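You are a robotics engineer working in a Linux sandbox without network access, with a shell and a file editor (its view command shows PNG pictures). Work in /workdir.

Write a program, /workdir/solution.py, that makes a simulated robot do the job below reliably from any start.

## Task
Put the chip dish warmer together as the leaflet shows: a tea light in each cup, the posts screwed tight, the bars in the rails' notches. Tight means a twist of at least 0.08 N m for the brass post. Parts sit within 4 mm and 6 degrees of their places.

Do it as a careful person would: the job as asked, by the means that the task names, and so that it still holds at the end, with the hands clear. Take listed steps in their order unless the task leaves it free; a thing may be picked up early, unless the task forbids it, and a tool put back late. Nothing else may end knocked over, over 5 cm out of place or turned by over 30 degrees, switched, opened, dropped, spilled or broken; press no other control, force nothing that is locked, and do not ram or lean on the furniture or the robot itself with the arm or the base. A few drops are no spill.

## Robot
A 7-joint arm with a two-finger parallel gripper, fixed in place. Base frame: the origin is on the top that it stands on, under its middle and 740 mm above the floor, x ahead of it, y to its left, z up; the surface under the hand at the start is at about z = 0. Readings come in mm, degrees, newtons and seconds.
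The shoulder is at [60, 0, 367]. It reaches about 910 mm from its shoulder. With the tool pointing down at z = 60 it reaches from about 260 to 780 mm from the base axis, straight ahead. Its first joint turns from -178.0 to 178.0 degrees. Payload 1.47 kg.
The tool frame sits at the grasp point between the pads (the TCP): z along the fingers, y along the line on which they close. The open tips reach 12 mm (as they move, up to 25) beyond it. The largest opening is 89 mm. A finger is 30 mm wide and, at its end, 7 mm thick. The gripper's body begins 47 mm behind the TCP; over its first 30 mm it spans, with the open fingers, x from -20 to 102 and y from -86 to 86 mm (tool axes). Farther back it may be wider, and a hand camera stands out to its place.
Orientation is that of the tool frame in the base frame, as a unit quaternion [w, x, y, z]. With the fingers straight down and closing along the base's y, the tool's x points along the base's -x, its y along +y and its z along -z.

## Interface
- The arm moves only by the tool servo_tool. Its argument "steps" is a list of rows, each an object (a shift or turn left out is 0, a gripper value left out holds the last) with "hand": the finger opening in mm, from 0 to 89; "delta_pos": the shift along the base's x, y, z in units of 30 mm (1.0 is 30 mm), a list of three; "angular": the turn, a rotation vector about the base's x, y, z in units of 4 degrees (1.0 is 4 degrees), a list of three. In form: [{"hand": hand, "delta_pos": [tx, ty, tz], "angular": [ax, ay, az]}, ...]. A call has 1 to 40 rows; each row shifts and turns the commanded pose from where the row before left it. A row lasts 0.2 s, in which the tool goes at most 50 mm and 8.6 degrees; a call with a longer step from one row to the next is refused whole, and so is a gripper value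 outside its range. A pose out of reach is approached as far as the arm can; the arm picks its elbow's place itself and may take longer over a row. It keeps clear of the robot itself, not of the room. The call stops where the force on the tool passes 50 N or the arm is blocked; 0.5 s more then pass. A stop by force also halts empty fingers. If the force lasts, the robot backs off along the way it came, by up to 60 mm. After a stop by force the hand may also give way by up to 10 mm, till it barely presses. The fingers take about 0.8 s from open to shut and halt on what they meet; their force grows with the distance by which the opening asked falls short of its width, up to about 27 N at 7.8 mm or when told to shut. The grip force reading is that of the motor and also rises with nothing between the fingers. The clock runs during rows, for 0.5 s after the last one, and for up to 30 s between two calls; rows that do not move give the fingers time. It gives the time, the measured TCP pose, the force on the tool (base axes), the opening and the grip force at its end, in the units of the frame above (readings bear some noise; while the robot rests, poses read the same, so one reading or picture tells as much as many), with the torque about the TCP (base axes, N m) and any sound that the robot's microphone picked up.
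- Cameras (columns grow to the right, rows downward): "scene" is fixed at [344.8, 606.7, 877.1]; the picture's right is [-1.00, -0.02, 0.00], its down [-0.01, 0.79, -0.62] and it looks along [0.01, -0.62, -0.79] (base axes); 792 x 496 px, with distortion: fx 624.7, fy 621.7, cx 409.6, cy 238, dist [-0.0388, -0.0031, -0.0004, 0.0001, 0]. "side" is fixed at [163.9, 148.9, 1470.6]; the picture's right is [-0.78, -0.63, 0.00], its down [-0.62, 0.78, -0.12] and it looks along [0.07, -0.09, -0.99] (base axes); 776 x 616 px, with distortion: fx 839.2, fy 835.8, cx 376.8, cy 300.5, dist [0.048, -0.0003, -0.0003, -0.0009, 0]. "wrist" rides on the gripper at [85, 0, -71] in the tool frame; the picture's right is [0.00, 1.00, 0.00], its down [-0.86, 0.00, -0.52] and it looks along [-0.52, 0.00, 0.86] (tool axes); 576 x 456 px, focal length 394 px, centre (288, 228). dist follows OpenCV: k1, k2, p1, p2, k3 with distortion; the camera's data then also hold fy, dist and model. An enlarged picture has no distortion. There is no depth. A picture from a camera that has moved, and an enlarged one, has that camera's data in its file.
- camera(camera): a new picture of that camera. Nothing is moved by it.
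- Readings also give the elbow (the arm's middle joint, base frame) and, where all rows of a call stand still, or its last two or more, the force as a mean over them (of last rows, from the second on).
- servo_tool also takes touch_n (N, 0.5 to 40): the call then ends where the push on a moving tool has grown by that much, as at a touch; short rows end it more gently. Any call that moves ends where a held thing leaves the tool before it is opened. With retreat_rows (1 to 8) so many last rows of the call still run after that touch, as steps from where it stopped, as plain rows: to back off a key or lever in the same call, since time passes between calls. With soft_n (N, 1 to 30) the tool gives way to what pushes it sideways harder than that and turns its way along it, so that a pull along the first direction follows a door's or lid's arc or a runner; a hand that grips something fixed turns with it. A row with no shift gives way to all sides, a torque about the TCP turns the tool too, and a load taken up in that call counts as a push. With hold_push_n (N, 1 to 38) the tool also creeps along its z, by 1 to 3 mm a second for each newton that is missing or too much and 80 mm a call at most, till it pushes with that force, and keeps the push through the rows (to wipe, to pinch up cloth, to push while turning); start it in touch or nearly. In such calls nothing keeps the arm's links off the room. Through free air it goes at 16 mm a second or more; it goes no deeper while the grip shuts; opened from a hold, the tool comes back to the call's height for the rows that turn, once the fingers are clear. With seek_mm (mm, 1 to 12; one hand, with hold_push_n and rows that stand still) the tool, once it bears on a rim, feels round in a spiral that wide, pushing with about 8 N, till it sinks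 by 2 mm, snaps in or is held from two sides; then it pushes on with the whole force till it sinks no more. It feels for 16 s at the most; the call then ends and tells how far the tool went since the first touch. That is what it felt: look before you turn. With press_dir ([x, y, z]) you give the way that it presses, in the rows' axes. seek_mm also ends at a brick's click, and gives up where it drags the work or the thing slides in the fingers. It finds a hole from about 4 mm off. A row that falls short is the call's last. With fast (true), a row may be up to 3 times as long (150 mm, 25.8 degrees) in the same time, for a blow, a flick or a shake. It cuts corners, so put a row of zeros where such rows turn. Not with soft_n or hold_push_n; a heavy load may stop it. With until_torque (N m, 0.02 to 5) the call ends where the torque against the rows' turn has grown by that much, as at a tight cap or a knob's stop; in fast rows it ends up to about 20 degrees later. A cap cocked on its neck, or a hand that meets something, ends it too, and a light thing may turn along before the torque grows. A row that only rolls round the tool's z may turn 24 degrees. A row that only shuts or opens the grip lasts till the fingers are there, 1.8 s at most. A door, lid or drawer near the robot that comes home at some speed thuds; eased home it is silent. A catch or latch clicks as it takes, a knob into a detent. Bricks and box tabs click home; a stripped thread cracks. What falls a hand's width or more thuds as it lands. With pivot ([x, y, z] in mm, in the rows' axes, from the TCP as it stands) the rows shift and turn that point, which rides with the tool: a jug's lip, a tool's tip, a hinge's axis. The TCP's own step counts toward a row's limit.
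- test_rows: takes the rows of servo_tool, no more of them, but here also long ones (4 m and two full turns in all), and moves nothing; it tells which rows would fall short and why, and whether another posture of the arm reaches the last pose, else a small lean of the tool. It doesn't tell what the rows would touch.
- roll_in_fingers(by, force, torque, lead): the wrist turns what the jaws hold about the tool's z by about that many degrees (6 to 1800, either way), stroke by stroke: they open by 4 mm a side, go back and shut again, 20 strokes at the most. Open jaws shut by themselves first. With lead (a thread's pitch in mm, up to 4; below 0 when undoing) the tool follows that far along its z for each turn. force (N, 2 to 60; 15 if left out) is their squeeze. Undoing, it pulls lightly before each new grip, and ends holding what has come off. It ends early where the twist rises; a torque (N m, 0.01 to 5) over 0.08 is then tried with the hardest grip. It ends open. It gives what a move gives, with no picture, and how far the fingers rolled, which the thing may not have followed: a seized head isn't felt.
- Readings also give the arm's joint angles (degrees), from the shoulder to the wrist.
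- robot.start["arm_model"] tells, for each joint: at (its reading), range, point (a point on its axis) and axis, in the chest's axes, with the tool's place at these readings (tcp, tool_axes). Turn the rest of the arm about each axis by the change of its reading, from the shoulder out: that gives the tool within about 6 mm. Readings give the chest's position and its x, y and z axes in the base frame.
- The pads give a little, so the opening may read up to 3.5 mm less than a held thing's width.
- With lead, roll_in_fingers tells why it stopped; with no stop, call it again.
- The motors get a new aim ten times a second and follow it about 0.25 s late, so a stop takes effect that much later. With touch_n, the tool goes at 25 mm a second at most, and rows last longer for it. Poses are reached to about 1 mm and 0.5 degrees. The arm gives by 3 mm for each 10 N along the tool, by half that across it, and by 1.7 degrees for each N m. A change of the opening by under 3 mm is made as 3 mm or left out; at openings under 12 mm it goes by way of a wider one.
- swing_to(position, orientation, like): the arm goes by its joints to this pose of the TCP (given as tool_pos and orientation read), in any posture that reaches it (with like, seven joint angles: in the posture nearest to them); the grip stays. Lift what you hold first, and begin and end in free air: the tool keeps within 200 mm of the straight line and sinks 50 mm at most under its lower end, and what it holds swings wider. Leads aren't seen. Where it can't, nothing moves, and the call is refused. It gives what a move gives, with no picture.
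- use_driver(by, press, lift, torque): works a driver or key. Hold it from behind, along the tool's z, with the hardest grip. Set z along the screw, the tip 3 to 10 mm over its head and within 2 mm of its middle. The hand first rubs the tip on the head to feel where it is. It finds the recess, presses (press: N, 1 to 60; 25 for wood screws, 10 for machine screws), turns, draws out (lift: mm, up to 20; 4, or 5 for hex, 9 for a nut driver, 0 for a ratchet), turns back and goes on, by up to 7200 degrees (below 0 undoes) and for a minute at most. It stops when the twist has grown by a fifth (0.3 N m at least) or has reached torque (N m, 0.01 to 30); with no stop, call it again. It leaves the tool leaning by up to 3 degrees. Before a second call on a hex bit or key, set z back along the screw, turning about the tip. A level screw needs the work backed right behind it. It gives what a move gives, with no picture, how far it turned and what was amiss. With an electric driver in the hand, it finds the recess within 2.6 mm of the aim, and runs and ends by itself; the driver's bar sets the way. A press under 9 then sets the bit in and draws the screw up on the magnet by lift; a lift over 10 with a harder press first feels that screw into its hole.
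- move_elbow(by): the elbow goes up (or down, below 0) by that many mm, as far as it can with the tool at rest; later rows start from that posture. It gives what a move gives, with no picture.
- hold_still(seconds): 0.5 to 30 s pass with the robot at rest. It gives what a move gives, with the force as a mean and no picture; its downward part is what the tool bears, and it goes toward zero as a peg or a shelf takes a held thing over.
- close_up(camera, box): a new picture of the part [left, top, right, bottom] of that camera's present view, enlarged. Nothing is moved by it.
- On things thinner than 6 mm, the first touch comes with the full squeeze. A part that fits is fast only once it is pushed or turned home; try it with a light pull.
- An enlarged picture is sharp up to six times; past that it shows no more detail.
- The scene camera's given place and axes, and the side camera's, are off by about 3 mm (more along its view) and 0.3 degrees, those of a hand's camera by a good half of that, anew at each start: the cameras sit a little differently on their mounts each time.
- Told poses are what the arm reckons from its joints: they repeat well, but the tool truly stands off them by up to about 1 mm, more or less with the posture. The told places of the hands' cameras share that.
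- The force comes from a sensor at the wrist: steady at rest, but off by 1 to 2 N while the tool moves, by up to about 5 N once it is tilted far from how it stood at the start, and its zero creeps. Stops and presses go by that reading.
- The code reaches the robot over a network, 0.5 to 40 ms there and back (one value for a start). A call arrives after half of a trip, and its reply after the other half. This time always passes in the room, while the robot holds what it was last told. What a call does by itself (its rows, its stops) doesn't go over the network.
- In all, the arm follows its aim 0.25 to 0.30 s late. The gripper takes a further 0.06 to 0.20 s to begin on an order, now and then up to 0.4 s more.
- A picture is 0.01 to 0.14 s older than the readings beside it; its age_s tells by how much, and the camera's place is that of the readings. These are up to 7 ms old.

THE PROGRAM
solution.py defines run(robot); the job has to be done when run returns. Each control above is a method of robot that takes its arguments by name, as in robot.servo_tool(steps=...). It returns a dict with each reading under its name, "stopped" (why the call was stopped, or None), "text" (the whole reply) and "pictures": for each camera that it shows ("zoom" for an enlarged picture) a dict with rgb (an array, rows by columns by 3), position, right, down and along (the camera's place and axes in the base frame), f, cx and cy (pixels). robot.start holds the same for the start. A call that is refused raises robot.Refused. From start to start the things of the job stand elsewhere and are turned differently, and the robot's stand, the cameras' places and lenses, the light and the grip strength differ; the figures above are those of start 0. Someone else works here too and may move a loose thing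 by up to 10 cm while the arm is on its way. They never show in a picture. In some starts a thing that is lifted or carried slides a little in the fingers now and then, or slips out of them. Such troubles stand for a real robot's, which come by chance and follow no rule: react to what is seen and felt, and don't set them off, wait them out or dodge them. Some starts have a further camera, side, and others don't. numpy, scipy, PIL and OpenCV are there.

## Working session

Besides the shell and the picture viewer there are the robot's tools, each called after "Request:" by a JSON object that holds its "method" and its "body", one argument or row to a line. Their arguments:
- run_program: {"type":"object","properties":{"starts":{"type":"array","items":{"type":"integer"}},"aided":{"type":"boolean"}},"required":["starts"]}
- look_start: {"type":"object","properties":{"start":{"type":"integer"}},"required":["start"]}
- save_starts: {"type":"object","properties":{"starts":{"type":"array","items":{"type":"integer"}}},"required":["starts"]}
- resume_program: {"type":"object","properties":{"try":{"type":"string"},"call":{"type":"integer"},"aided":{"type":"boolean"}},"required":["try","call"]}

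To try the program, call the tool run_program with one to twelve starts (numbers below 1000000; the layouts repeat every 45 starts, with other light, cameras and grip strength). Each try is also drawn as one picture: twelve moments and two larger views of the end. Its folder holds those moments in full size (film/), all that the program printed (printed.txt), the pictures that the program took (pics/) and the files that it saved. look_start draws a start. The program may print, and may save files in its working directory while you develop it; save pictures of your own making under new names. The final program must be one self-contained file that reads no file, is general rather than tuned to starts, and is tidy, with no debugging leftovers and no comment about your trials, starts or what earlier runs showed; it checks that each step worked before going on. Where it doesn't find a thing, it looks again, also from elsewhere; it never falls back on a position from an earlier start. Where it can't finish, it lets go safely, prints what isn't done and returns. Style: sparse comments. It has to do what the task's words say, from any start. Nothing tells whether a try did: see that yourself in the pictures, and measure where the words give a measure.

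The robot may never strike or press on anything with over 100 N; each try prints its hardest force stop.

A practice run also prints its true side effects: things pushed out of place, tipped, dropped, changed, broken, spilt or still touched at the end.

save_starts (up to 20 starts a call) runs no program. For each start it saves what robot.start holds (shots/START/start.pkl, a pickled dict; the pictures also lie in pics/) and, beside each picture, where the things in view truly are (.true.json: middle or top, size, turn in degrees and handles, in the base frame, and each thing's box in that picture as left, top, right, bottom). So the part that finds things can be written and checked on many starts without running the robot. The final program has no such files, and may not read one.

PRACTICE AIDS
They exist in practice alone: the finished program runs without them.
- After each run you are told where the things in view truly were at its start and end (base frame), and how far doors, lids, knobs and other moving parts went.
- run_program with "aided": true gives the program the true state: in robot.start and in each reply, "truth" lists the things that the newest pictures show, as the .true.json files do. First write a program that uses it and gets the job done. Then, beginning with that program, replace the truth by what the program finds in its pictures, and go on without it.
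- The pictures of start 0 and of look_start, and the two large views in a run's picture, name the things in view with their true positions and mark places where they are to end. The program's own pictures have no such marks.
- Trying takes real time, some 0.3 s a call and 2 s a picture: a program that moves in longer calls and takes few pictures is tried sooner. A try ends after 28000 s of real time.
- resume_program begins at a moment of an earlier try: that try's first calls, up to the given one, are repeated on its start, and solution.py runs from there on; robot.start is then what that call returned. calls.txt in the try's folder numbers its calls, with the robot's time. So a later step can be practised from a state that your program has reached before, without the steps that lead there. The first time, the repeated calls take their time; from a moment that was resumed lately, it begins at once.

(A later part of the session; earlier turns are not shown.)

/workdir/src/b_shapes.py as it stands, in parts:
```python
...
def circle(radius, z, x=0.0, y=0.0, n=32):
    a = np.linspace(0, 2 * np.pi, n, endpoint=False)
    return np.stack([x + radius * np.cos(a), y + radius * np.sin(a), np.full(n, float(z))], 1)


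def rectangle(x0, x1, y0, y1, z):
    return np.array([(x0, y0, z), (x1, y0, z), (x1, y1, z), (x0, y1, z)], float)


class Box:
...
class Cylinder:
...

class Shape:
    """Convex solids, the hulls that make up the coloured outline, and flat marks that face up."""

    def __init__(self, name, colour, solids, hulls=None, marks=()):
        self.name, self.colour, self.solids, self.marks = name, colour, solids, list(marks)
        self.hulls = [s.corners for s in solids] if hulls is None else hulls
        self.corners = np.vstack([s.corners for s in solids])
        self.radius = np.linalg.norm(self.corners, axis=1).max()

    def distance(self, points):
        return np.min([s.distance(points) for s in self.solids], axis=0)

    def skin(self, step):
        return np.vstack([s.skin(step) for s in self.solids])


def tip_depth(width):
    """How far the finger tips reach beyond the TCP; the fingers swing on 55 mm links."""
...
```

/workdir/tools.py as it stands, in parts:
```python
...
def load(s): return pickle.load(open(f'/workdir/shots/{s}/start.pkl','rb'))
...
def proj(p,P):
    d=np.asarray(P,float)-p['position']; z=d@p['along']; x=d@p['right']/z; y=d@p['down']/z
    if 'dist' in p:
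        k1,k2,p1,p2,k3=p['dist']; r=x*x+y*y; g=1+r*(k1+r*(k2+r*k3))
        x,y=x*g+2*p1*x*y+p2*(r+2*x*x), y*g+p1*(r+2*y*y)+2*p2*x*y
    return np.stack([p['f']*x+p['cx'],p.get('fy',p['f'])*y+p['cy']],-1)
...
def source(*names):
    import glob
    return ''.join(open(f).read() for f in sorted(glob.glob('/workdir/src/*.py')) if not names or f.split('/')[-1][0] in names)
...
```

View /workdir/v/a.png

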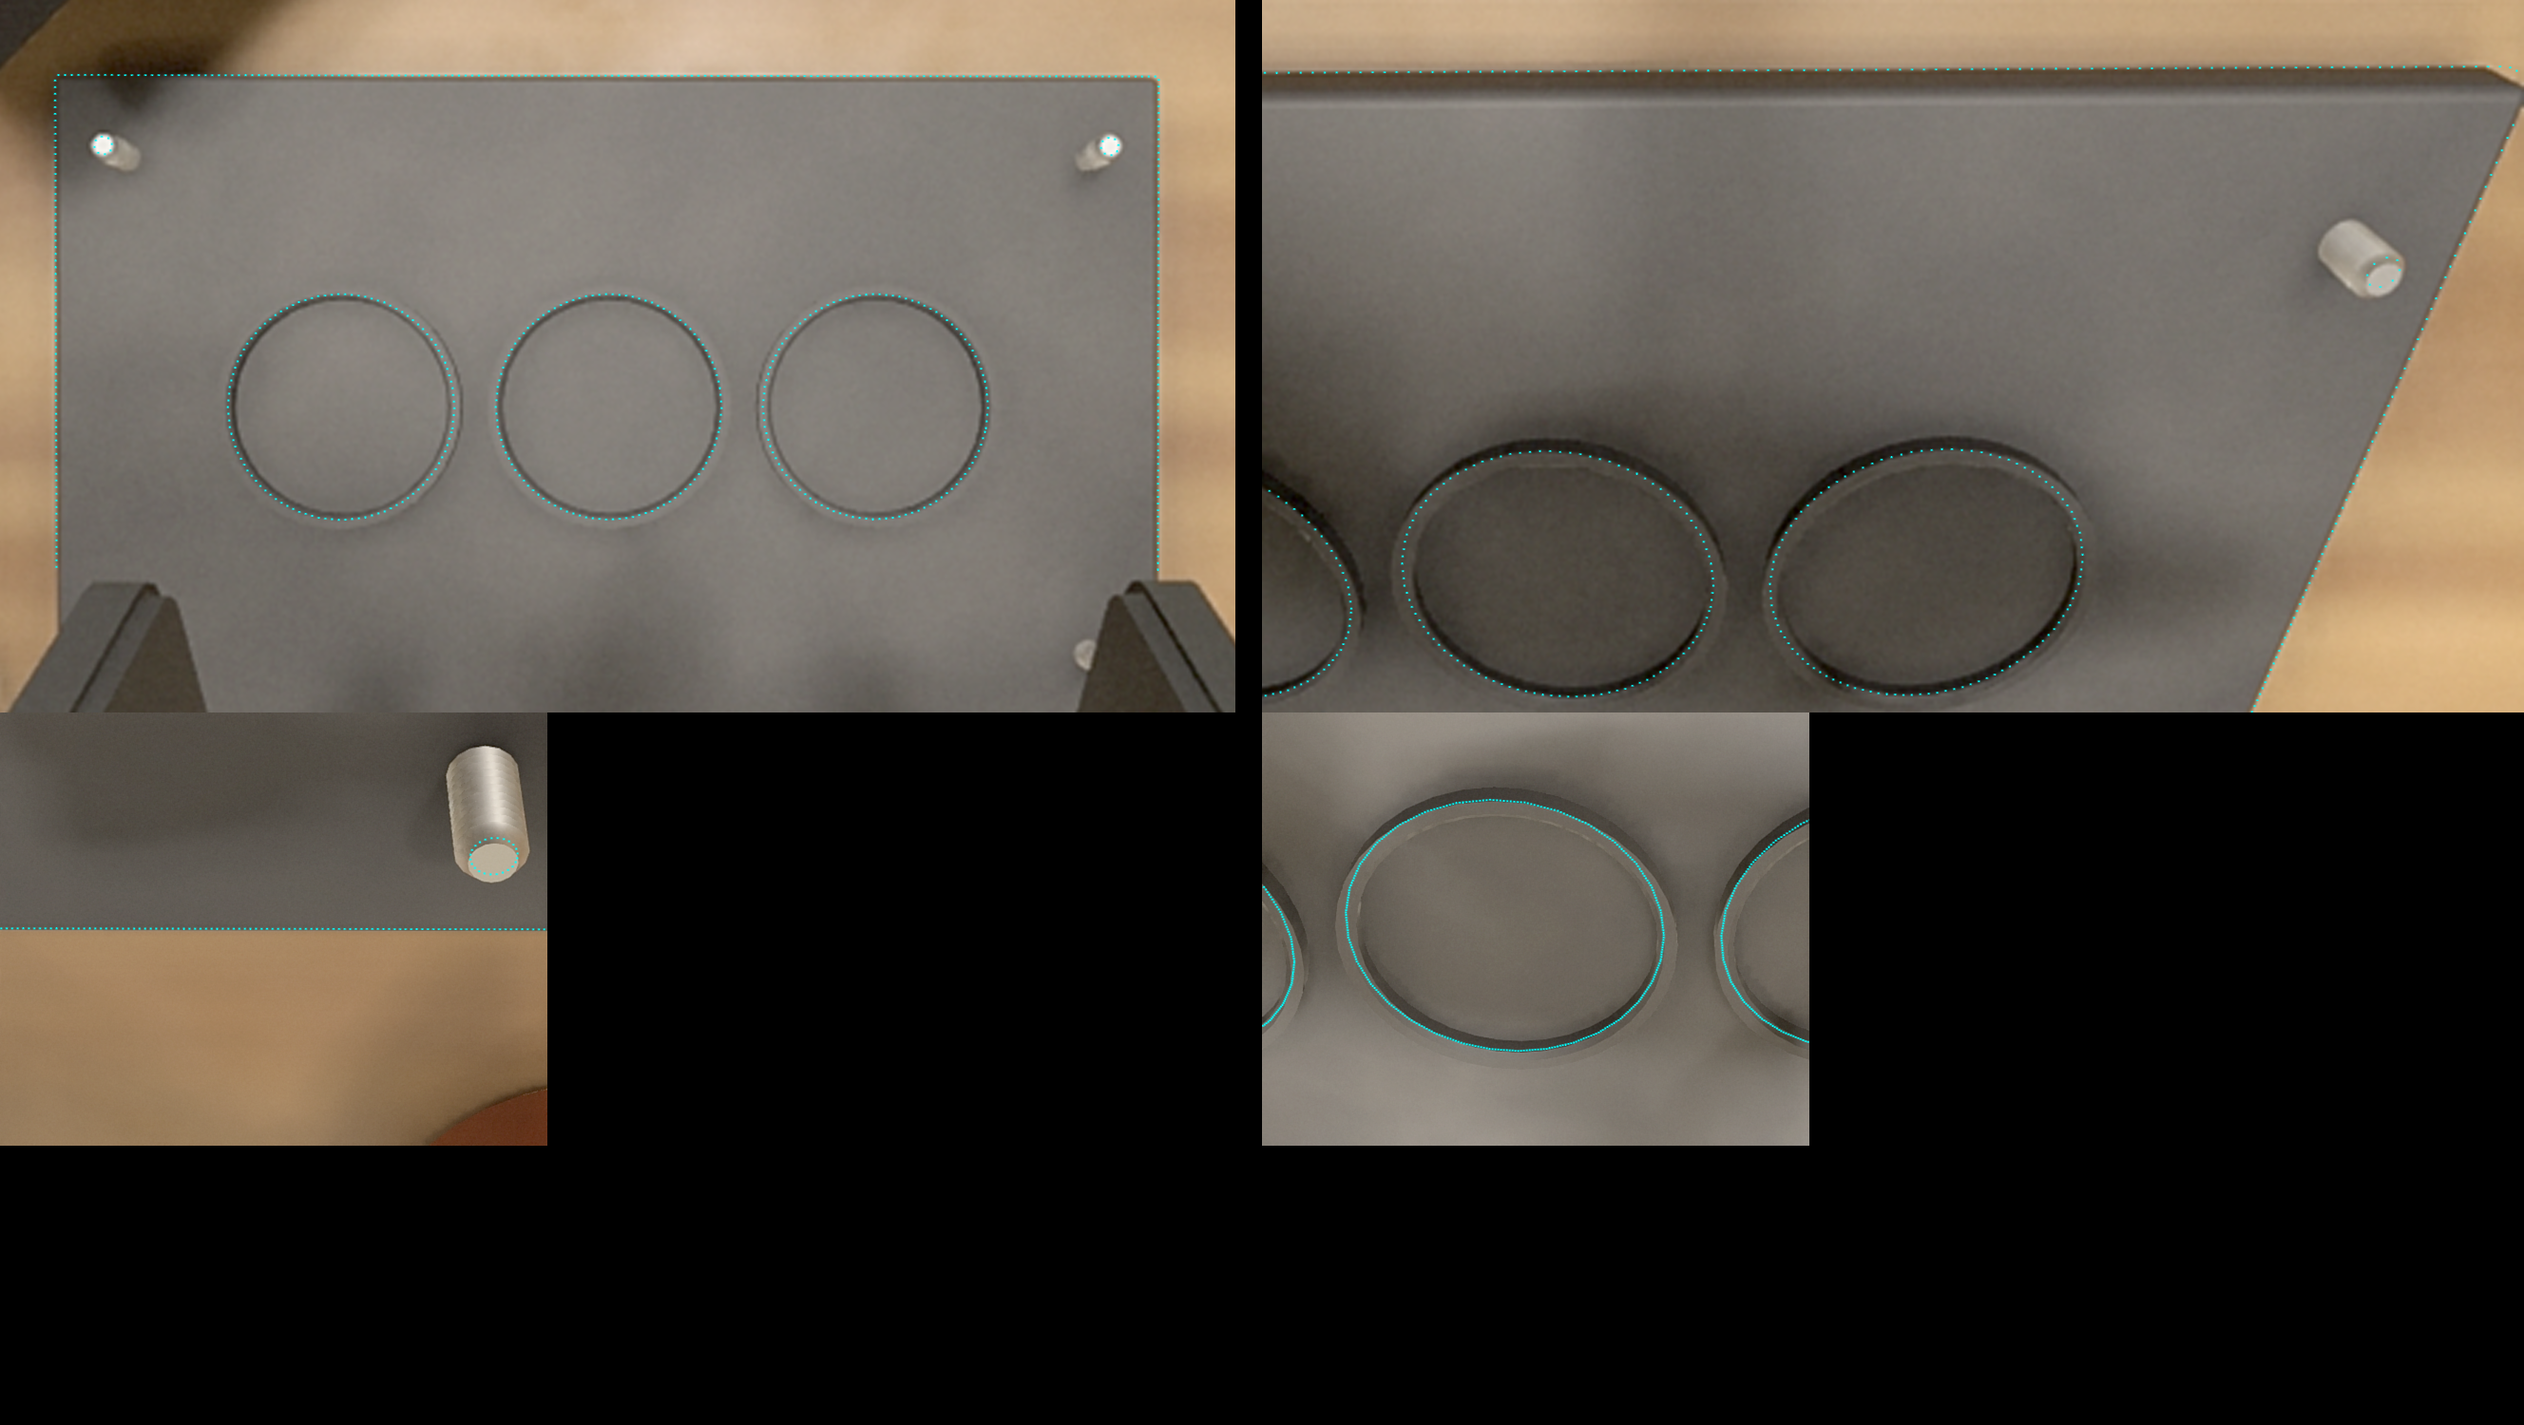

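```bash
cd /workdir && cat > src/a_geom.py <<'E'
"""Puts the chip dish warmer together: cups, tea lights, posts, rails, bars.

Parts are found and measured with the wrist camera by fitting their outlines to the pictures.
Lengths are in mm and angles in degrees, in the base frame unless said otherwise.
"""
import functools
import itertools
import math

import cv2
import numpy as np
from scipy.spatial.transform import Rotation

X, Y, Z = np.eye(3)
TABLE_TOP, BOARD_TOP, PLATE_TOP = 0.0, 10.0, 24.0
SHOULDER = np.array([60.0, 0.0, 367.0])


class Setback(Exception):
    """A step did not work; another go may."""


# ---------------------------------------------------------------- geometry

def unit(v):
    return v / np.maximum(np.linalg.norm(v, axis=-1, keepdims=True), 1e-9)


def wrap(degrees, period=360.0):
    return (degrees + period / 2) % period - period / 2


def turn(axis, degrees=1.0):
    return cv2.Rodrigues(math.radians(degrees) * np.asarray(axis, float))[0]


def turn_vector(R):
    return np.degrees(Rotation.from_matrix(R).as_rotvec())


def angle_between(a, b):
    return math.degrees(math.atan2(np.linalg.norm(np.cross(a, b)), np.dot(a, b)))


def turn_between(a, b):
    return turn(unit(np.cross(a, b)), angle_between(a, b))


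def heading(v):
    return math.degrees(math.atan2(v[1], v[0]))


def across(v):
    return math.hypot(v[0], v[1])


class Pose:
    def __init__(self, p=(0, 0, 0), R=np.eye(3)):
        self.p, self.R = np.array(p, float), np.array(R, float)

    def __mul__(self, other):
        return Pose(self(other.p), self.R @ other.R)

    def __call__(self, points):
        return np.asarray(points, float) @ self.R.T + self.p

    def local(self, points):
        return (np.asarray(points, float) - self.p) @ self.R

    def inv(self):
        return Pose(-self.p @ self.R, self.R.T)

    def shifted(self, by):
        return Pose(self.p + by, self.R)

    def turned(self, axis, degrees):
        return Pose(self.p, turn(axis, degrees) @ self.R)

    def near(self, other, mm, degrees):
        return (np.linalg.norm(self.p - other.p) <= mm
                and np.linalg.norm(turn_vector(self.R @ other.R.T)) <= degrees)


def flat(x, y, z, yaw=0.0):
    return Pose((x, y, z), turn(Z, yaw))


def facing(yaw, lean=0.0):
    """The tool pointing down with its camera toward `yaw`; a positive lean raises the camera's side."""
    return turn(Z, yaw) @ turn(X, 180) @ turn(Y, lean)


def yaw_of(R):
    return math.degrees(math.atan2(R[1, 0] + R[0, 1], R[0, 0] - R[1, 1]))


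def twist_of(tool):
    """How far the camera is turned from pointing away from the robot."""
    return wrap(yaw_of(tool.R) - heading(tool.p - SHOULDER))
E
python3 - <<'E'
s=open('/workdir/src/b_shapes.py').read()
s=s[:s.index('class Shape:')]+'''class Shape:
    """Convex solids, the hulls that make up the coloured outline, and marks that show from above."""

    def __init__(self, name, colour, solids, hulls=None, marks=()):
        self.name, self.colour, self.solids, self.marks = name, colour, solids, list(marks)
        self.hulls = [s.corners for s in solids] if hulls is None else hulls
        self.corners = np.vstack([s.corners for s in solids])
        self.radius = np.linalg.norm(self.corners, axis=1).max()
        self.bounds = Box(*np.stack([self.corners.min(0), self.corners.max(0)], 1).ravel())

    def distance(self, points):
        return np.min([s.distance(points) for s in self.solids], axis=0)

    @functools.cached_property
    def skin(self):
        return np.vstack([s.skin(7) for s in self.solids])
'''
open('/workdir/src/b_shapes.py','w').write(s)
E
cat > src/c_parts.py <<'E'


NOTCHES = (-75.0, -25.0, 25.0, 75.0)
RINGS = (-60.0, 0.0, 60.0)
STUD_X, STUD_Y, STUD_HEIGHT = 108.0, 56.0, 12.4
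STUDS = [(i * STUD_X, j * STUD_Y) for i in (1, -1) for j in (-1, 1)]
TEETH = [(-98, -80.8), (-69.2, -30.8), (-19.2, 19.2), (30.8, 69.2), (80.8, 98)]
GAPS = [(-125, -98), (98, 125)] + [(x - 5.8, x + 5.8) for x in NOTCHES]

CUP = Shape("cup", "red", [Cylinder(23, -7, 7)], marks=[circle(21.1, 7)])
LIGHT = Shape("tea light", "pale", [Cylinder(19, -9.5, 9.5)], hulls=[circle(18.9, 9.5)])
POST = Shape("post", "brass", [Cylinder(11.2, -32.5, 17.5), Cylinder(4, 17.5, 32.5, chamfer=2, taper=4)])
RAIL = Shape("rail", "pale", [Box(-125, 125, -11, 11, -8, 0)] + [Box(a, b, -11, 11, 0, 8) for a, b in TEETH],
             hulls=[rectangle(a + 1.3, b - 1.3, -11, 11, 8) for a, b in TEETH]
             + [rectangle(a, b, -11, 11, 0) for a, b in GAPS],
             marks=[circle(5, 0, x) for x in (-STUD_X, STUD_X)])
BAR = Shape("bar", "dark", [Box(-69, 69, -4.9, 4.9, -7.7, 7.7)]
            + [Box(x - 3.9, x + 3.9, -8.9, 8.9, -7.7, 7.7) for x in (-73, 73)])
STUD = Shape("stud", "pale", [Cylinder(3, 0, STUD_HEIGHT, chamfer=1.2, taper=1.5)])
PLATE = Shape("plate", "dark",
              [Box(-125, 125, -75, 75, -14, 0)] + [Cylinder(3, 0, STUD_HEIGHT, x, y) for x, y in STUDS],
              hulls=[Box(-124.6, 124.6, -74.7, 74.7, -6.8, -0.5).corners],
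              marks=[STUD.corners + (x, y, 0) for x, y in STUDS])

# The board and what stands behind it are given in the frame of the plate as it is first seen.
BOARD = Shape("board", "wood", [Box(-400, 400, -172, 128, -BOARD_TOP, 0)])
LEAFLET = Shape("leaflet", None, [Box(-212, 212, -8, 0, 0, 305)])
LEAFLET_PLACE = Pose((0, -193, -BOARD_TOP), turn(X, 30))
WALL = Shape("wall", None, [Box(-2000, 2000, -500, -400, -50, 1500)])
STAND = Shape("stand", None, [Box(-130, 135, -130, 205, 70, 95), Cylinder(64, 95, 110, 60), Cylinder(55, 95, 300, 60)])


def tip_depth(width):
    """How far the finger tips reach beyond the TCP; the fingers swing on 55 mm links."""
    return math.sqrt(55.0 ** 2 - (width / 2 - 9) ** 2) - 30.1


def mirrored(x, y0, y1, z0, z1):
    return [Box(-x, x, y0, y1, z0, z1), Box(-x, x, -y1, -y0, z0, z1)]


@functools.lru_cache(None)
def fingers(width):
    y, tip = width / 2, tip_depth(width)
    return Shape("fingers", None, mirrored(15, y, y + 7.5, tip - 17, tip) + mirrored(15, y, y + 13, tip - 34, tip - 17)
                 + mirrored(17, y, y + 22, tip - 52, tip - 34))


@functools.lru_cache(None)
def hand_skin(width):
    """Points on the hand and the wrist, each with the room that it needs."""
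    knuckle = 54 + 0.36 * width
    body = (mirrored(20, 30, knuckle, -78, -38) + mirrored(18, width / 2 + 10, knuckle - 12, -40, -28)
            + [Box(-20, 20, -50, 50, -77, -47), Box(-38, 38, -50, 50, -150, -77), Box(-65, -20, -18, 18, -135, -77),
               Box(66, 104, -16, 16, -102, -56), Cylinder(55, -300, -150)])
    near, far = fingers(width).skin, np.vstack([s.skin(18) for s in body])
    return np.vstack([near, far]), np.repeat([1.0, 7.0], [len(near), len(far)])


# The open fingers as the wrist camera sees them; they tell how that camera sits on its mount.
OPEN_TIPS = Shape("finger tips", "dark", [Box(-15, 15, -52, 52, -30, 12)], hulls=[
    np.array([(i * x, side * y, z) for x, y, tip in ((13.5, 44.1, 9.95), (14.5, 46.8, 11.3), (14.5, 52.4, 11.3))
              for i in (-1, 1) for z in (-30, tip)]) for side in (-1, 1)])
E
cat > src/d_vision.py <<'E'


# ---------------------------------------------------------------- vision

def ramp(value, low, high):
    return np.clip((value - low) / (high - low), 0, 1)


def cross2(a, b):
    return a[..., 0] * b[..., 1] - a[..., 1] * b[..., 0]


def sample(image, uv):
    uv = np.asarray(uv, np.float32)
    return cv2.remap(image, uv[..., 0], uv[..., 1], cv2.INTER_LINEAR, borderMode=cv2.BORDER_REPLICATE)


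def stencil(size, outlines):
    mask = np.zeros(size, np.uint8)
    for uv in outlines:
        hull = cv2.convexHull(np.round(np.clip(uv, -9000, 9000) * 16).astype(np.int32))
        cv2.fillConvexPoly(mask, hull, 1, shift=4)
    return mask


def grown(mask, by):
    return cv2.dilate(mask, cv2.getStructuringElement(cv2.MORPH_ELLIPSE, (2 * by + 1, 2 * by + 1)))


def camera_of(picture):
    axes = np.column_stack([picture[k] for k in ("right", "down", "along")])
    return Pose(picture["position"], Rotation.from_matrix(axes).as_matrix())


# Each takes a pixel's log brightness, log red/green and log green/blue, and gives 0 to 1.
COLOURS = {
    "red": lambda light, a, b: ramp(a - b, 0.05, 0.3) * ramp(a, 0.15, 0.3),
    "brass": lambda light, a, b: ramp(b - 0.3 * a, 0.42, 0.65),
    "pale": lambda light, a, b: ramp(a + 0.5 * b, 0.28, 0.18) * ramp(a, -0.12, -0.06) * ramp(light, 4.1, 4.5),
    "dark": lambda light, a, b: ramp(light, 5.1, 4.7) * np.maximum(ramp(a + 0.5 * b, 0.35, 0.2), ramp(light, 3.9, 3.5)),
    "wood": lambda light, a, b: ramp(a, 0.05, 0.15) * ramp(b, 0.08, 0.2),
}


class View:
    """One picture with its camera; `open` marks the pixels that nothing known hides."""

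    def __init__(self, picture, camera, cast=(0.08, 0.11)):
        self.camera = camera
        self.focal = np.array([picture["f"], picture.get("fy", picture["f"])], float)
        self.centre = np.array([picture["cx"], picture["cy"]], float) - 0.5
        self.dist = picture.get("dist")
        self.rgb = cv2.GaussianBlur(picture["rgb"].astype(np.float32), (0, 0), 0.8)
        logs = np.log(self.rgb + 6)
        self.tone = np.dstack([logs.mean(2), logs[..., 0] - logs[..., 1] - cast[0],
                               logs[..., 1] - logs[..., 2] - cast[1]]).astype(np.float32)
        self.open = np.zeros(logs.shape[:2], np.float32)
        self.open[2:-2, 2:-2] = 1
        self.colours = {}

    def project(self, points):
        c = self.camera.local(points)
        xy = c[..., :2] / np.maximum(c[..., 2:], 5.0)
        if self.dist is not None:
            r2 = np.minimum((xy ** 2).sum(-1, keepdims=True), 1.5)
            xy = xy * (1 + r2 * (self.dist[0] + r2 * self.dist[1]))
        return xy * self.focal + self.centre

    def without(self, placed, margin=2):
        """The same view with these (shape, pose) pairs blanked out."""
        outlines = []
        for shape, pose in placed:
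            for solid in shape.solids:
                points = pose(solid.corners)
                if self.camera.local(points)[:, 2].min() < 20:
                    points = pose(solid.skin(max(10, shape.radius / 15)))
                    points = points[self.camera.local(points)[:, 2] > 20]
                if len(points):
                    outlines.append(self.project(points))
        view = copy.copy(self)
        view.open = self.open * (1 - grown(stencil(self.open.shape, outlines), margin))
        return view

    def sees(self, points):
        return sample(self.open, self.project(points)[None])[0] > 0.99

    def colour(self, name):
        if name not in self.colours:
            self.colours[name] = COLOURS[name](*np.moveaxis(self.tone, 2, 0)).astype(np.float32)
        return self.colours[name]

    def at_height(self, point, z):
        """The point at height z that shows in the same place."""
        ray = point - self.camera.p
        return self.camera.p + ray * (z - self.camera.p[2]) / ray[2]


def outline(shape, pose, view):
    """Points on the visible edges, their outward normals in the picture and which lie on the silhouette."""
    step = np.clip(shape.radius / 25, 0.6, 3)
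    marks = shape.marks if pose.local(view.camera.p)[2] > 0 else []
    loops = []
    for corners in shape.hulls + marks:
        points = pose(corners)
        uv = view.project(points)
        order = cv2.convexHull(uv.astype(np.float32), returnPoints=False).ravel()
        loops.append((points[order], uv[order]))
    found = []
    for i, (points, uv) in enumerate(loops):
        side = np.roll(uv, -1, 0) - uv
        along = np.roll(points, -1, 0) - points
        ends = np.concatenate([[0], np.cumsum(np.linalg.norm(along, axis=1))])
        at = np.arange(step / 2, max(ends[-1], step), step)
        k = np.minimum(np.searchsorted(ends, at, side="right"), len(points)) - 1
        spots = points[k] + unit(along[k]) * (at - ends[k])[:, None]
        normals = unit(side[k])[:, ::-1] * [1, -1]
        keep = view.sees(spots)
        if i < len(shape.hulls):
            beyond = view.project(spots) + normals
            low, high = beyond.min(0), beyond.max(0)
            for j, (_, other) in enumerate(loops[:len(shape.hulls)]):
                if j != i and (other.min(0) < high).all() and (other.max(0) > low).all():
                    keep &= (cross2(np.roll(other, -1, 0) - other, beyond[:, None] - other) < 0).any(1)
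        found.append((spots[keep], normals[keep], np.full(keep.sum(), i < len(shape.hulls))))
    return [np.concatenate(column) for column in zip(*found)]


def edge_offsets(shape, pose, view, reach):
    """For each outline point: how it moves with the pose, how far off the picture's edge is, and its strength."""
    spots, normals, outer = outline(shape, pose, view)
    if len(spots) == 0:
        return np.zeros((0, 6)), np.zeros(0), np.zeros(0)
    c = view.camera.local(spots)
    scale = view.focal[0] / c[:, 2]
    span = int(np.clip(2 * reach * np.median(scale), 3, 40))
    steps = np.arange(-span - 3, span + 4)
    uv = view.project(spots)[:, None] + normals[:, None] * steps[:, None]
    tone, member, rgb = (sample(image, uv) for image in (view.tone, view.colour(shape.colour), view.rgb))
    jump = np.linalg.norm((tone[:, 4:-2] - tone[:, 2:-4]) * [1.0, 2.0, 1.5], axis=2)
    leaving = np.clip(member[:, :-6] + member[:, 1:-5] - member[:, 5:-1] - member[:, 6:], 0, 2) / 2
    strength = jump / (jump + 0.2) * np.where(outer[:, None], 0.3 + 0.7 * leaving, 0.6)
    strength *= sample(view.open, uv[:, 3:-3])
    steps = steps[3:-3]
    width = np.maximum(reach * scale, 1.2)[:, None]
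    k = np.clip((strength * np.exp(-0.5 * (steps / width) ** 2)).argmax(1), 1, len(steps) - 2)
    rows = np.arange(len(k))
    weight = strength[rows, k]
    slope = np.linalg.norm(rgb[:, 4:-2] - rgb[:, 2:-4], axis=2)
    k = np.clip(k + np.argmax([slope[rows, k + d] for d in (-1, 0, 1)], axis=0) - 1, 1, len(steps) - 2)
    before, peak, after = (slope[rows, k + d] for d in (-1, 0, 1))
    fine = np.clip((after - before) / np.maximum(2 * (2 * peak - before - after), 1e-6), -0.5, 0.5)
    push = np.column_stack([normals, -(normals * c[:, :2]).sum(1) / c[:, 2]]) @ view.camera.R.T
    return np.hstack([push, np.radians(np.cross(spots - pose.p, push))]), (steps[k] + fine) / scale, weight


def fit(shape, start, views, slack, frame=np.eye(3), reach=4.0):
    """Pulls the shape's outline onto the edges in the views. `slack` says how far the pose may stray
    from `start` along and about the axes of `frame`. Returns a score from 0 to 1 and the pose."""
    axes = np.kron(np.eye(2), frame)
    prior = axes @ np.diag(1 / np.array(slack, float) ** 2) @ axes.T
    pose = start
    for width in np.geomspace(reach, 0.5, 7):
        J, offset, strength = map(np.concatenate, zip(*[edge_offsets(shape, pose, v, width) for v in views]))
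        if len(offset) < 12:
            return 0.0, start
        strayed = np.concatenate([pose.p - start.p, turn_vector(pose.R @ start.R.T)])
        step = np.zeros(6)
        for spread in (width, width / 2, width / 3):
            weight = strength / (1 + ((offset - J @ step) / max(spread, 0.35)) ** 2) ** 2 / max(width, 1.0) ** 2
            step = np.linalg.solve(J.T * weight @ J + prior, J.T * weight @ offset - prior @ strayed)
        pose = Pose(pose.p + step[:3], turn(step[3:]) @ pose.R)
    return float(np.mean(strength * np.exp(-0.5 * ((offset - J @ step) / 0.7) ** 2))), pose


def best_fit(shape, starts, views, slack, **options):
    return max((fit(shape, start, views, slack, **options) for start in starts), key=lambda found: found[0])


def filled(shape, pose, views):
    """The share of the silhouette that has the shape's colour, and the largest share of it in one view."""
    hits = seen = share = 0.0
    for view in views:
        outlines = [view.project(pose(h)) for h in shape.hulls]
        area = stencil(view.open.shape, outlines) * view.open
        hits, seen = hits + (area * view.colour(shape.colour)).sum(), seen + area.sum()
        share = max(share, view.sees(pose(np.vstack(shape.hulls))).mean())
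    return hits / max(seen, 1.0), share


def blotches(view, colour, footprint, yaws, frame, extent, count, around=None):
    """Level poses in `frame` at which a patch of this colour has the footprint's outline."""
    cell = 2.0
    u, v = np.meshgrid(np.arange(*extent[:2], cell), np.arange(*extent[2:], cell))
    uv = view.project(frame(np.dstack([u, v, 0 * u])))
    known = sample(view.open, uv)
    if known.sum() < 100:
        return []
    left, top, width, height = cv2.boundingRect((known > 0).astype(np.uint8))
    u, v, uv, known = (a[top:top + height, left:left + width] for a in (u, v, uv, known))
    inner = sample(view.colour(colour), uv)
    outer = 1 - inner if around is None else sample(view.colour(around), uv)
    inner, outer = (a * known + 0.5 * (1 - known) for a in (inner, outer))
    half = int(max(np.linalg.norm(f[:, :2], axis=1).max() for f in footprint) / cell) + 9
    best, best_yaw = np.zeros_like(inner), np.zeros_like(inner)
    for yaw in yaws:
        inside = stencil((2 * half + 1,) * 2, [flat(0, 0, 0, yaw)(f)[:, :2] / cell + half for f in footprint])
        rim = grown(inside, 7) - grown(inside, 3)
        means = [cv2.filter2D(image - 0.5, -1, (k / k.sum()).astype(np.float32), borderType=cv2.BORDER_CONSTANT) + 0.5
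                 for image, k in ((inner, inside), (outer, rim))]
        score = means[0] * means[1]
        best_yaw[score > best] = yaw
        best = np.maximum(best, score)
    found = []
    while len(found) < count and best.max() > 0.3:
        k = np.unravel_index(best.argmax(), best.shape)
        spot = flat(u[k], v[k], 0, best_yaw[k])
        found.append(frame * spot)
        cv2.circle(best, (int(k[1]), int(k[0])), 6, 0, -1)
        best *= 1 - grown(stencil(best.shape, [(spot(f)[:, :2] - (u[0, 0], v[0, 0])) / cell for f in footprint]), 3)
    return found
E
sed -i 's/^import functools/import copy\nimport functools/' src/a_geom.py
cat > src/e_room.py <<'E'


# ---------------------------------------------------------------- the room

class Thing:
    """A part; `seat` is its pose on the plate once it is installed."""

    def __init__(self, shape, pose):
        self.shape, self.pose, self.seat, self.views, self.failures = shape, pose, None, [], 0


class Room:
    def __init__(self, plate):
        self.plate = Thing(PLATE, plate)
        self.board = Pose((*plate.p[:2], BOARD_TOP), plate.R)
        self.things = []

    def move_plate(self, pose):
        self.plate.pose = pose
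        for thing in self.things:
            if thing.seat:
                thing.pose = pose * thing.seat

    def loose(self, shape):
        return [t for t in self.things if t.shape is shape and not t.seat]

    def placed(self, skip=()):
        return [(t.shape, t.pose) for t in [self.plate] + self.things if t not in skip]

    def fixtures(self):
        return [(STAND, Pose()), (LEAFLET, self.board * LEAFLET_PLACE), (WALL, self.board)]

    def support(self, point):
        for shape, pose in ((PLATE, self.plate.pose), (BOARD, self.board)):
            if shape.solids[0].distance(pose.local(point) * [1, 1, 0] - Z) < 0:
                return pose.p[2]
        return TABLE_TOP

    def distance(self, points, skip=(), ground=True):
        """From each point to the nearest obstacle, up to 40 mm."""
        free = np.minimum(points[:, 2] - TABLE_TOP if ground else 40, np.full(len(points), 40.0))
        span = Box(*np.stack([points.min(0), points.max(0)], 1).ravel())
        for shape, pose in self.placed(skip) + self.fixtures() + [(BOARD, self.board)] * ground:
            if span.distance(pose.p) < shape.radius + 40:
                local = pose.local(points)
                close = ((local > shape.bounds.low - 40) & (local < shape.bounds.high + 40)).all(1)
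                if close.any():
                    free[close] = np.minimum(free[close], shape.distance(local[close]))
        return free

    def clearance(self, tools, width, skip=()):
        """The least spare room round the hand at these poses."""
        skin, needed = hand_skin(round(width))
        return (self.distance(np.vstack([t(skin) for t in tools]), skip) - np.tile(needed, len(tools))).min()


def strain(tool):
    """How awkward a pose is for the arm; infinite where it is out of reach."""
    wrist = tool((0, 0, -246)) - SHOULDER
    radius, span, twist = across(wrist), np.linalg.norm(wrist), abs(twist_of(tool))
    if radius < 190 or span > 690 or twist > 140 or tool.R[2, 2] > -0.4:
        return math.inf
    return (max(0, 270 - radius) / 25) ** 2 + (max(0, span - 600) / 40) ** 2 + (twist / 75) ** 2


def arc(start, goal, wound, height, bulge):
    """Poses that go round the robot from start to goal, not under `height` and `bulge` farther out."""
    a, b = start.p - SHOULDER, goal.p - SHOULDER
    sweep = wrap(heading(b) - heading(a))
    spin = sweep + twist_of(goal) - wound
    tilt = turn_vector(turn(Z, -spin) @ goal.R @ start.R.T)
    length = math.hypot(math.radians(sweep) * (max(across(a), across(b)) + bulge), across(b) - across(a))
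    n = int(max(length / 47, math.hypot(spin, np.linalg.norm(tilt)) / 8)) + 1
    poses = []
    for t in np.linspace(0, 1, n + 1):
        p = turn(Z, heading(a) + t * sweep) @ X * (across(a) + t * (across(b) - across(a)) + bulge) + SHOULDER
        p[2] = max(height, start.p[2] + t * (goal.p[2] - start.p[2]))
        poses.append(Pose(p, turn(Z, t * spin) @ turn(tilt, t) @ start.R))
    return [Pose((*poses[0].p[:2], start.p[2]), start.R)] + poses + [Pose((*goal.p[:2], poses[-1].p[2]), goal.R), goal]


def in_steps(start, path, mm, degrees=8.4):
    poses = []
    for a, b in zip([start] + path, path):
        shift, spin = b.p - a.p, turn_vector(b.R @ a.R.T)
        n = math.ceil(max(np.linalg.norm(shift) / mm, np.linalg.norm(spin) / degrees) - 1e-3)
        poses += [Pose(a.p + shift * k / n, turn(spin, k / n) @ a.R) for k in range(1, n + 1)]
    return poses
E
cat > src/f_arm.py <<'E'


# ---------------------------------------------------------------- the arm

class Arm:
    """Keeps the measured pose (`tool`) and the commanded one (`aim`), from which rows count."""

    def __init__(self, robot):
        self.robot = robot
        self.note(robot.start)
        self.aim = self.tool
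        self.mount = self.tool.inv() * camera_of(robot.start["pictures"]["wrist"])

    def note(self, reply):
        w, x, y, z = reply["orientation"]
        self.tool = Pose(reply["tool_pos"], Rotation.from_quat([x, y, z, w]).as_matrix())
        self.width, self.force = reply["gripper_width"], np.array(reply["wrist_force"])
        self.reply = reply

    def wound(self):
        """The twist, unwrapped by the last joint where the camera faces the robot."""
        twist, joint = twist_of(self.tool), self.reply["joint angles"][6]
        return twist if abs(twist) < 150 else wrap(twist + joint) - joint

    def rows(self, poses):
        return [{"delta_pos": list((b.p - a.p) / 30), "angular": list(turn_vector(b.R @ a.R.T) / 4)}
                for a, b in zip([self.aim] + poses, poses)]

    def follow(self, path, step=49.0, hand=None, **options):
        """Runs through the poses; returns why it stopped short, or None."""
        poses = in_steps(self.aim, path, step) or [self.aim]
        for first in range(0, len(poses), 40):
            part = poses[first:first + 40]
            rows = self.rows(part)
            if hand is not None:
                rows[0]["hand"] = float(hand)
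            self.note(self.robot.servo_tool(steps=rows, **options))
            stopped = self.reply["stopped"] or next((k for k in self.reply if k.startswith("out of reach")), None)
            if stopped and "row's line" in stopped:
                way = unit(part[-1].p - self.aim.p)
                self.aim = Pose(part[-1].p + way * (way @ (self.tool.p - part[-1].p)), part[-1].R)
            else:
                self.aim = self.tool if stopped else part[-1]
            if stopped:
                return stopped
        return None

    def grip(self, width):
        return self.follow([], hand=width)

    def picture(self):
        return self.robot.camera(camera="wrist")["pictures"]["wrist"]

    def view(self, picture):
        view = View(picture, self.tool * self.mount)
        return view.without([(fingers(round(self.width)), self.tool)])

    def calibrate(self, pictures):
        """Corrects the camera's place from pictures of the open fingers."""
        views = [View(picture, self.mount) for picture in pictures]
        unused = Shape("", None, mirrored(15, 50, 70, -40, -3) + [Box(5, 15, -60, 60, -40, -22)])
        views = [view.without([(unused, Pose())], 0) for view in views]
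        score, seen = fit(OPEN_TIPS, Pose(), views, (3, 3, 3, 0.01, 0.01, 0.01))
        if score > 0.2:
            self.mount = self.mount.shifted(-seen.p)
        return score > 0.2
E
cat > src/g_find.py <<'E'


# ---------------------------------------------------------------- finding things

def find_plate(view):
    """Rough poses of the plate, with its y axis toward the robot."""
    found = blotches(view.without([(STAND, Pose())]), "dark", PLATE.hulls, range(0, 180, 3), flat(0, 0, PLATE_TOP),
                     (-200, 800, -600, 600), 3, around="wood")
    return [p if p.local(SHOULDER)[1] > 0 else p.turned(Z, 180) for p in found]
E
cat > src/h_job.py <<'E'


# ---------------------------------------------------------------- the job

class Job:
    def __init__(self, robot):
        self.robot, self.arm, self.room, self.load = robot, Arm(robot), None, None

    def route(self, goal, width):
        """The lowest path to the goal on which the hand and its load stay clear."""
        arm, room = self.arm, self.room

        def spare(tools):
            if not self.load:
                return room.clearance(tools, width)
            thing, held = self.load
            skin = held(thing.shape.skin)
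            return min(room.clearance(tools, width, [thing]),
                       room.distance(np.vstack([t(skin) for t in tools]), [thing]).min())

        wanted = min(12, spare([arm.aim]) - 1, spare([goal]) - 1)
        lowest = min(arm.aim.p[2], goal.p[2])
        for rise, bulge in sorted(itertools.product((0, 25, 50, 80, 120, 170, 240), (0, 30, 70, 130)), key=sum):
            path = arc(arm.aim, goal, arm.wound(), lowest + rise, bulge)
            if spare(in_steps(arm.aim, path, 25)) >= wanted:
                return path
        raise Setback("no clear way")

    def travel(self, goal, hand=None):
        stopped = self.arm.follow(self.route(goal, max(hand or 0, self.arm.width)), hand=hand)
        if stopped:
            raise Setback(stopped)

    def look_at(self, point, distance, twist=0.0):
        """A view of the point from as straight above as the arm can take it."""
        options = []
        for lean, side in itertools.product(range(25, -31, -5), (0, -30, 30, -60, 60, -90, 90)):
            R = facing(heading(point - SHOULDER) + twist + side, lean)
            tool = Pose(point - R @ self.arm.mount((0, 0, distance)), R)
            options.append((strain(tool) + abs(lean - 20) / 20 + abs(side) / 60, tool))
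        for cost, tool in sorted(options, key=lambda option: option[0]):
            if cost < math.inf and self.room.clearance([tool], 89) > 15:
                self.travel(tool, hand=89)
                return self.arm.picture()
        raise Setback("no place to look from")
E
cat > dev_survey.py <<'E'

import pickle
def run(robot):
    job=Job(robot); arm=job.arm
    pic=robot.start['pictures']['scene']
    job.room=room=Room(find_plate(View(pic,camera_of(pic)))[0])
    out=[]
    for u,v,d in ((300,110,340),(300,-60,340),(0,0,320),(-280,-60,340),(-280,90,340)):
        try:
            p=job.look_at(room.board((u,v,0)),d)
            out.append((p,arm.tool.p,arm.tool.R,arm.width)); r=arm.reply
            print(u,v,r['time'],r['tool_pos'],np.round(arm.tool.p-arm.aim.p,1),r['joint angles'],round(twist_of(arm.tool)))
        except Setback as e: print('setback',u,v,e,arm.reply['joint angles'])
    pickle.dump((robot.start,out),open('survey.pkl','wb'))
E
cat >> tools.py <<'E'
def build(*extra):
    open('/workdir/solution.py','w').write(source()+''.join(open('/workdir/'+e).read() for e in extra))
E
cat > t7.py <<'E'
from tools import *
G={}; exec(source(),G); globals().update(G)
import time
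old=pickle.load(open('plates.pkl','rb')); t=time.time()
for s in range(50):
    r=load(s); pic=r['pictures']['scene']; f=find_plate(View(pic,camera_of(pic)))
    class R: start=r
    a=Arm(R); m=a.mount; ok=a.calibrate([r['pictures']['wrist']])
    print(s,len(f),(f[0].p[:2]-old[s][:2]).round(),round(wrap(heading(f[0].R[:,0])-old[s][2])),ok,(a.mount.p-[85.15,0,-70.75]).round(1),end=' | ')
print(time.time()-t)
E
python3 t7.py; python3 -c "
from tools import *; build('dev_survey.py')"
```

```text
0 3 [0. 5.] -1 True [-1.5 -0.8 -1. ] | 1 3 [-2. -5.] 1 True [ 1.  -0.5  2.4] | 2 3 [-0.  4.] 1 True [-0.5 -1.6 -0.9] | 3 3 [-0.  2.] -1 True [ 0.  -0.5  0.3] | 4 3 [1. 5.] -1 True [-1.9 -0.1  1.9] | 5 3 [1. 6.] 1 True [ 1.7 -1.9  0.5] | 6 3 [3. 4.] -1 True [-1.9  2.3 -0.2] | 7 3 [1. 9.] -1 True [ 0.6 -1.6 -2.9] | 8 3 [-4.  2.] -2 True [-1.4 -1.6 -1. ] | 9 3 [0. 2.] -1 True [-0.9 -0.2  1.3] | 10 3 [2. 4.] -1 True [-0.5 -0.4  0.9] | 11 3 [-0.  2.] -1 True [ 0.3 -0.1 -1.4] | 12 3 [-5. -6.] -1 True [-0.   0.4 -1. ] | 13 3 [1. 4.] 1 True [-0.8 -0.1  0.6] | 14 3 [-1.  2.] -1 True [0.1 2.5 0.1] | 15 3 [-4. -3.] -1 True [-0.   2.8 -1.5] | 16 3 [-2. -4.] -1 True [-0.7 -0.1  2.6] | 17 3 [-0.  5.] -1 True [ 0.1  1.1 -0.7] | 18 3 [-3. -4.] -1 True [ 0.6 -0.  -0.2] | 19 3 [0. 6.] 1 True [-0.8  0.9 -0.5] | 20 3 [-3.  3.] 0 True [-0.8 -1.9  1.4] | 21 3 [1. 4.] -1 True [ 2.6 -1.  -3.2] | 22 3 [-1.  4.] -1 True [0.9 0.2 0.2] | 23 3 [-0.  3.] -2 True [1.9 0.3 1.3] | 24 3 [-2. -6.] -1 True [ 2.7  0.5 -1.4] | 25 3 [2. 2.] 0 True [ 0.3 -1.1  0.2] | 26 3 [1. 6.] -1 True [-0.4  1.5 -0.8] | 27 3 [ 1. 10.] -1 True [ 1.  -0.3  0.4] | 28 3 [-2. -6.] -1 True [-0.6  1.6 -0.7] | 29 3 [-1.  4.] -1 True [ 0.3 -1.3 -0.1] | 30 3 [4. 6.] -1 True [ 0.2 -1.2 -1.4] | 31 3 [0. 7.] 1 True [ 1.5  0.6 -0.9] | 32 3 [2. 8.]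 -1 True [ 0.1 -0.8  1.1] | 33 3 [1. 6.] 1 True [-1.4  1.9  0.4] | 34 3 [-0. -6.] -1 True [-0.7  2.2  0.6] | 35 3 [1. 6.] 1 True [ 0.1  0.9 -0.9] | 36 3 [-1.  2.] 1 True [-0.5  0.1 -2.3] | 37 3 [-4. -5.] -1 True [-0.6 -0.4  2.6] | 38 3 [-2. -6.] -1 True [ 2.2 -1.2 -0.4] | 39 3 [2. 6.] 1 True [-3.2 -1.5  1.5] | 40 3 [0. 4.] -1 True [-1.6 -0.2  1.1] | 41 3 [-1.  2.] -1 True [ 2.  -0.4 -1.5] | 42 3 [3. 6.] -1 True [ 1.4 -0.4 -2.2] | 43 3 [-4. -5.] -1 True [ 0.1 -0.1 -0.2] | 44 3 [0. 4.] -1 True [-0.2 -0.3 -0.6] | 45 3 [0. 2.] -1 True [-1.9 -0.2  2. ] | 46 3 [-0.  6.] -1 True [-1.4 -1.3  1. ] | 47 3 [2. 4.] 1 True [ 1.7 -1.3 -3.2] | 48 3 [-4. -6.] -1 True [ 0.   1.8 -0. ] | 49 3 [2. 6.] 1 True [ 0.1 -0.9  0.7] | 48.88574719429016
```

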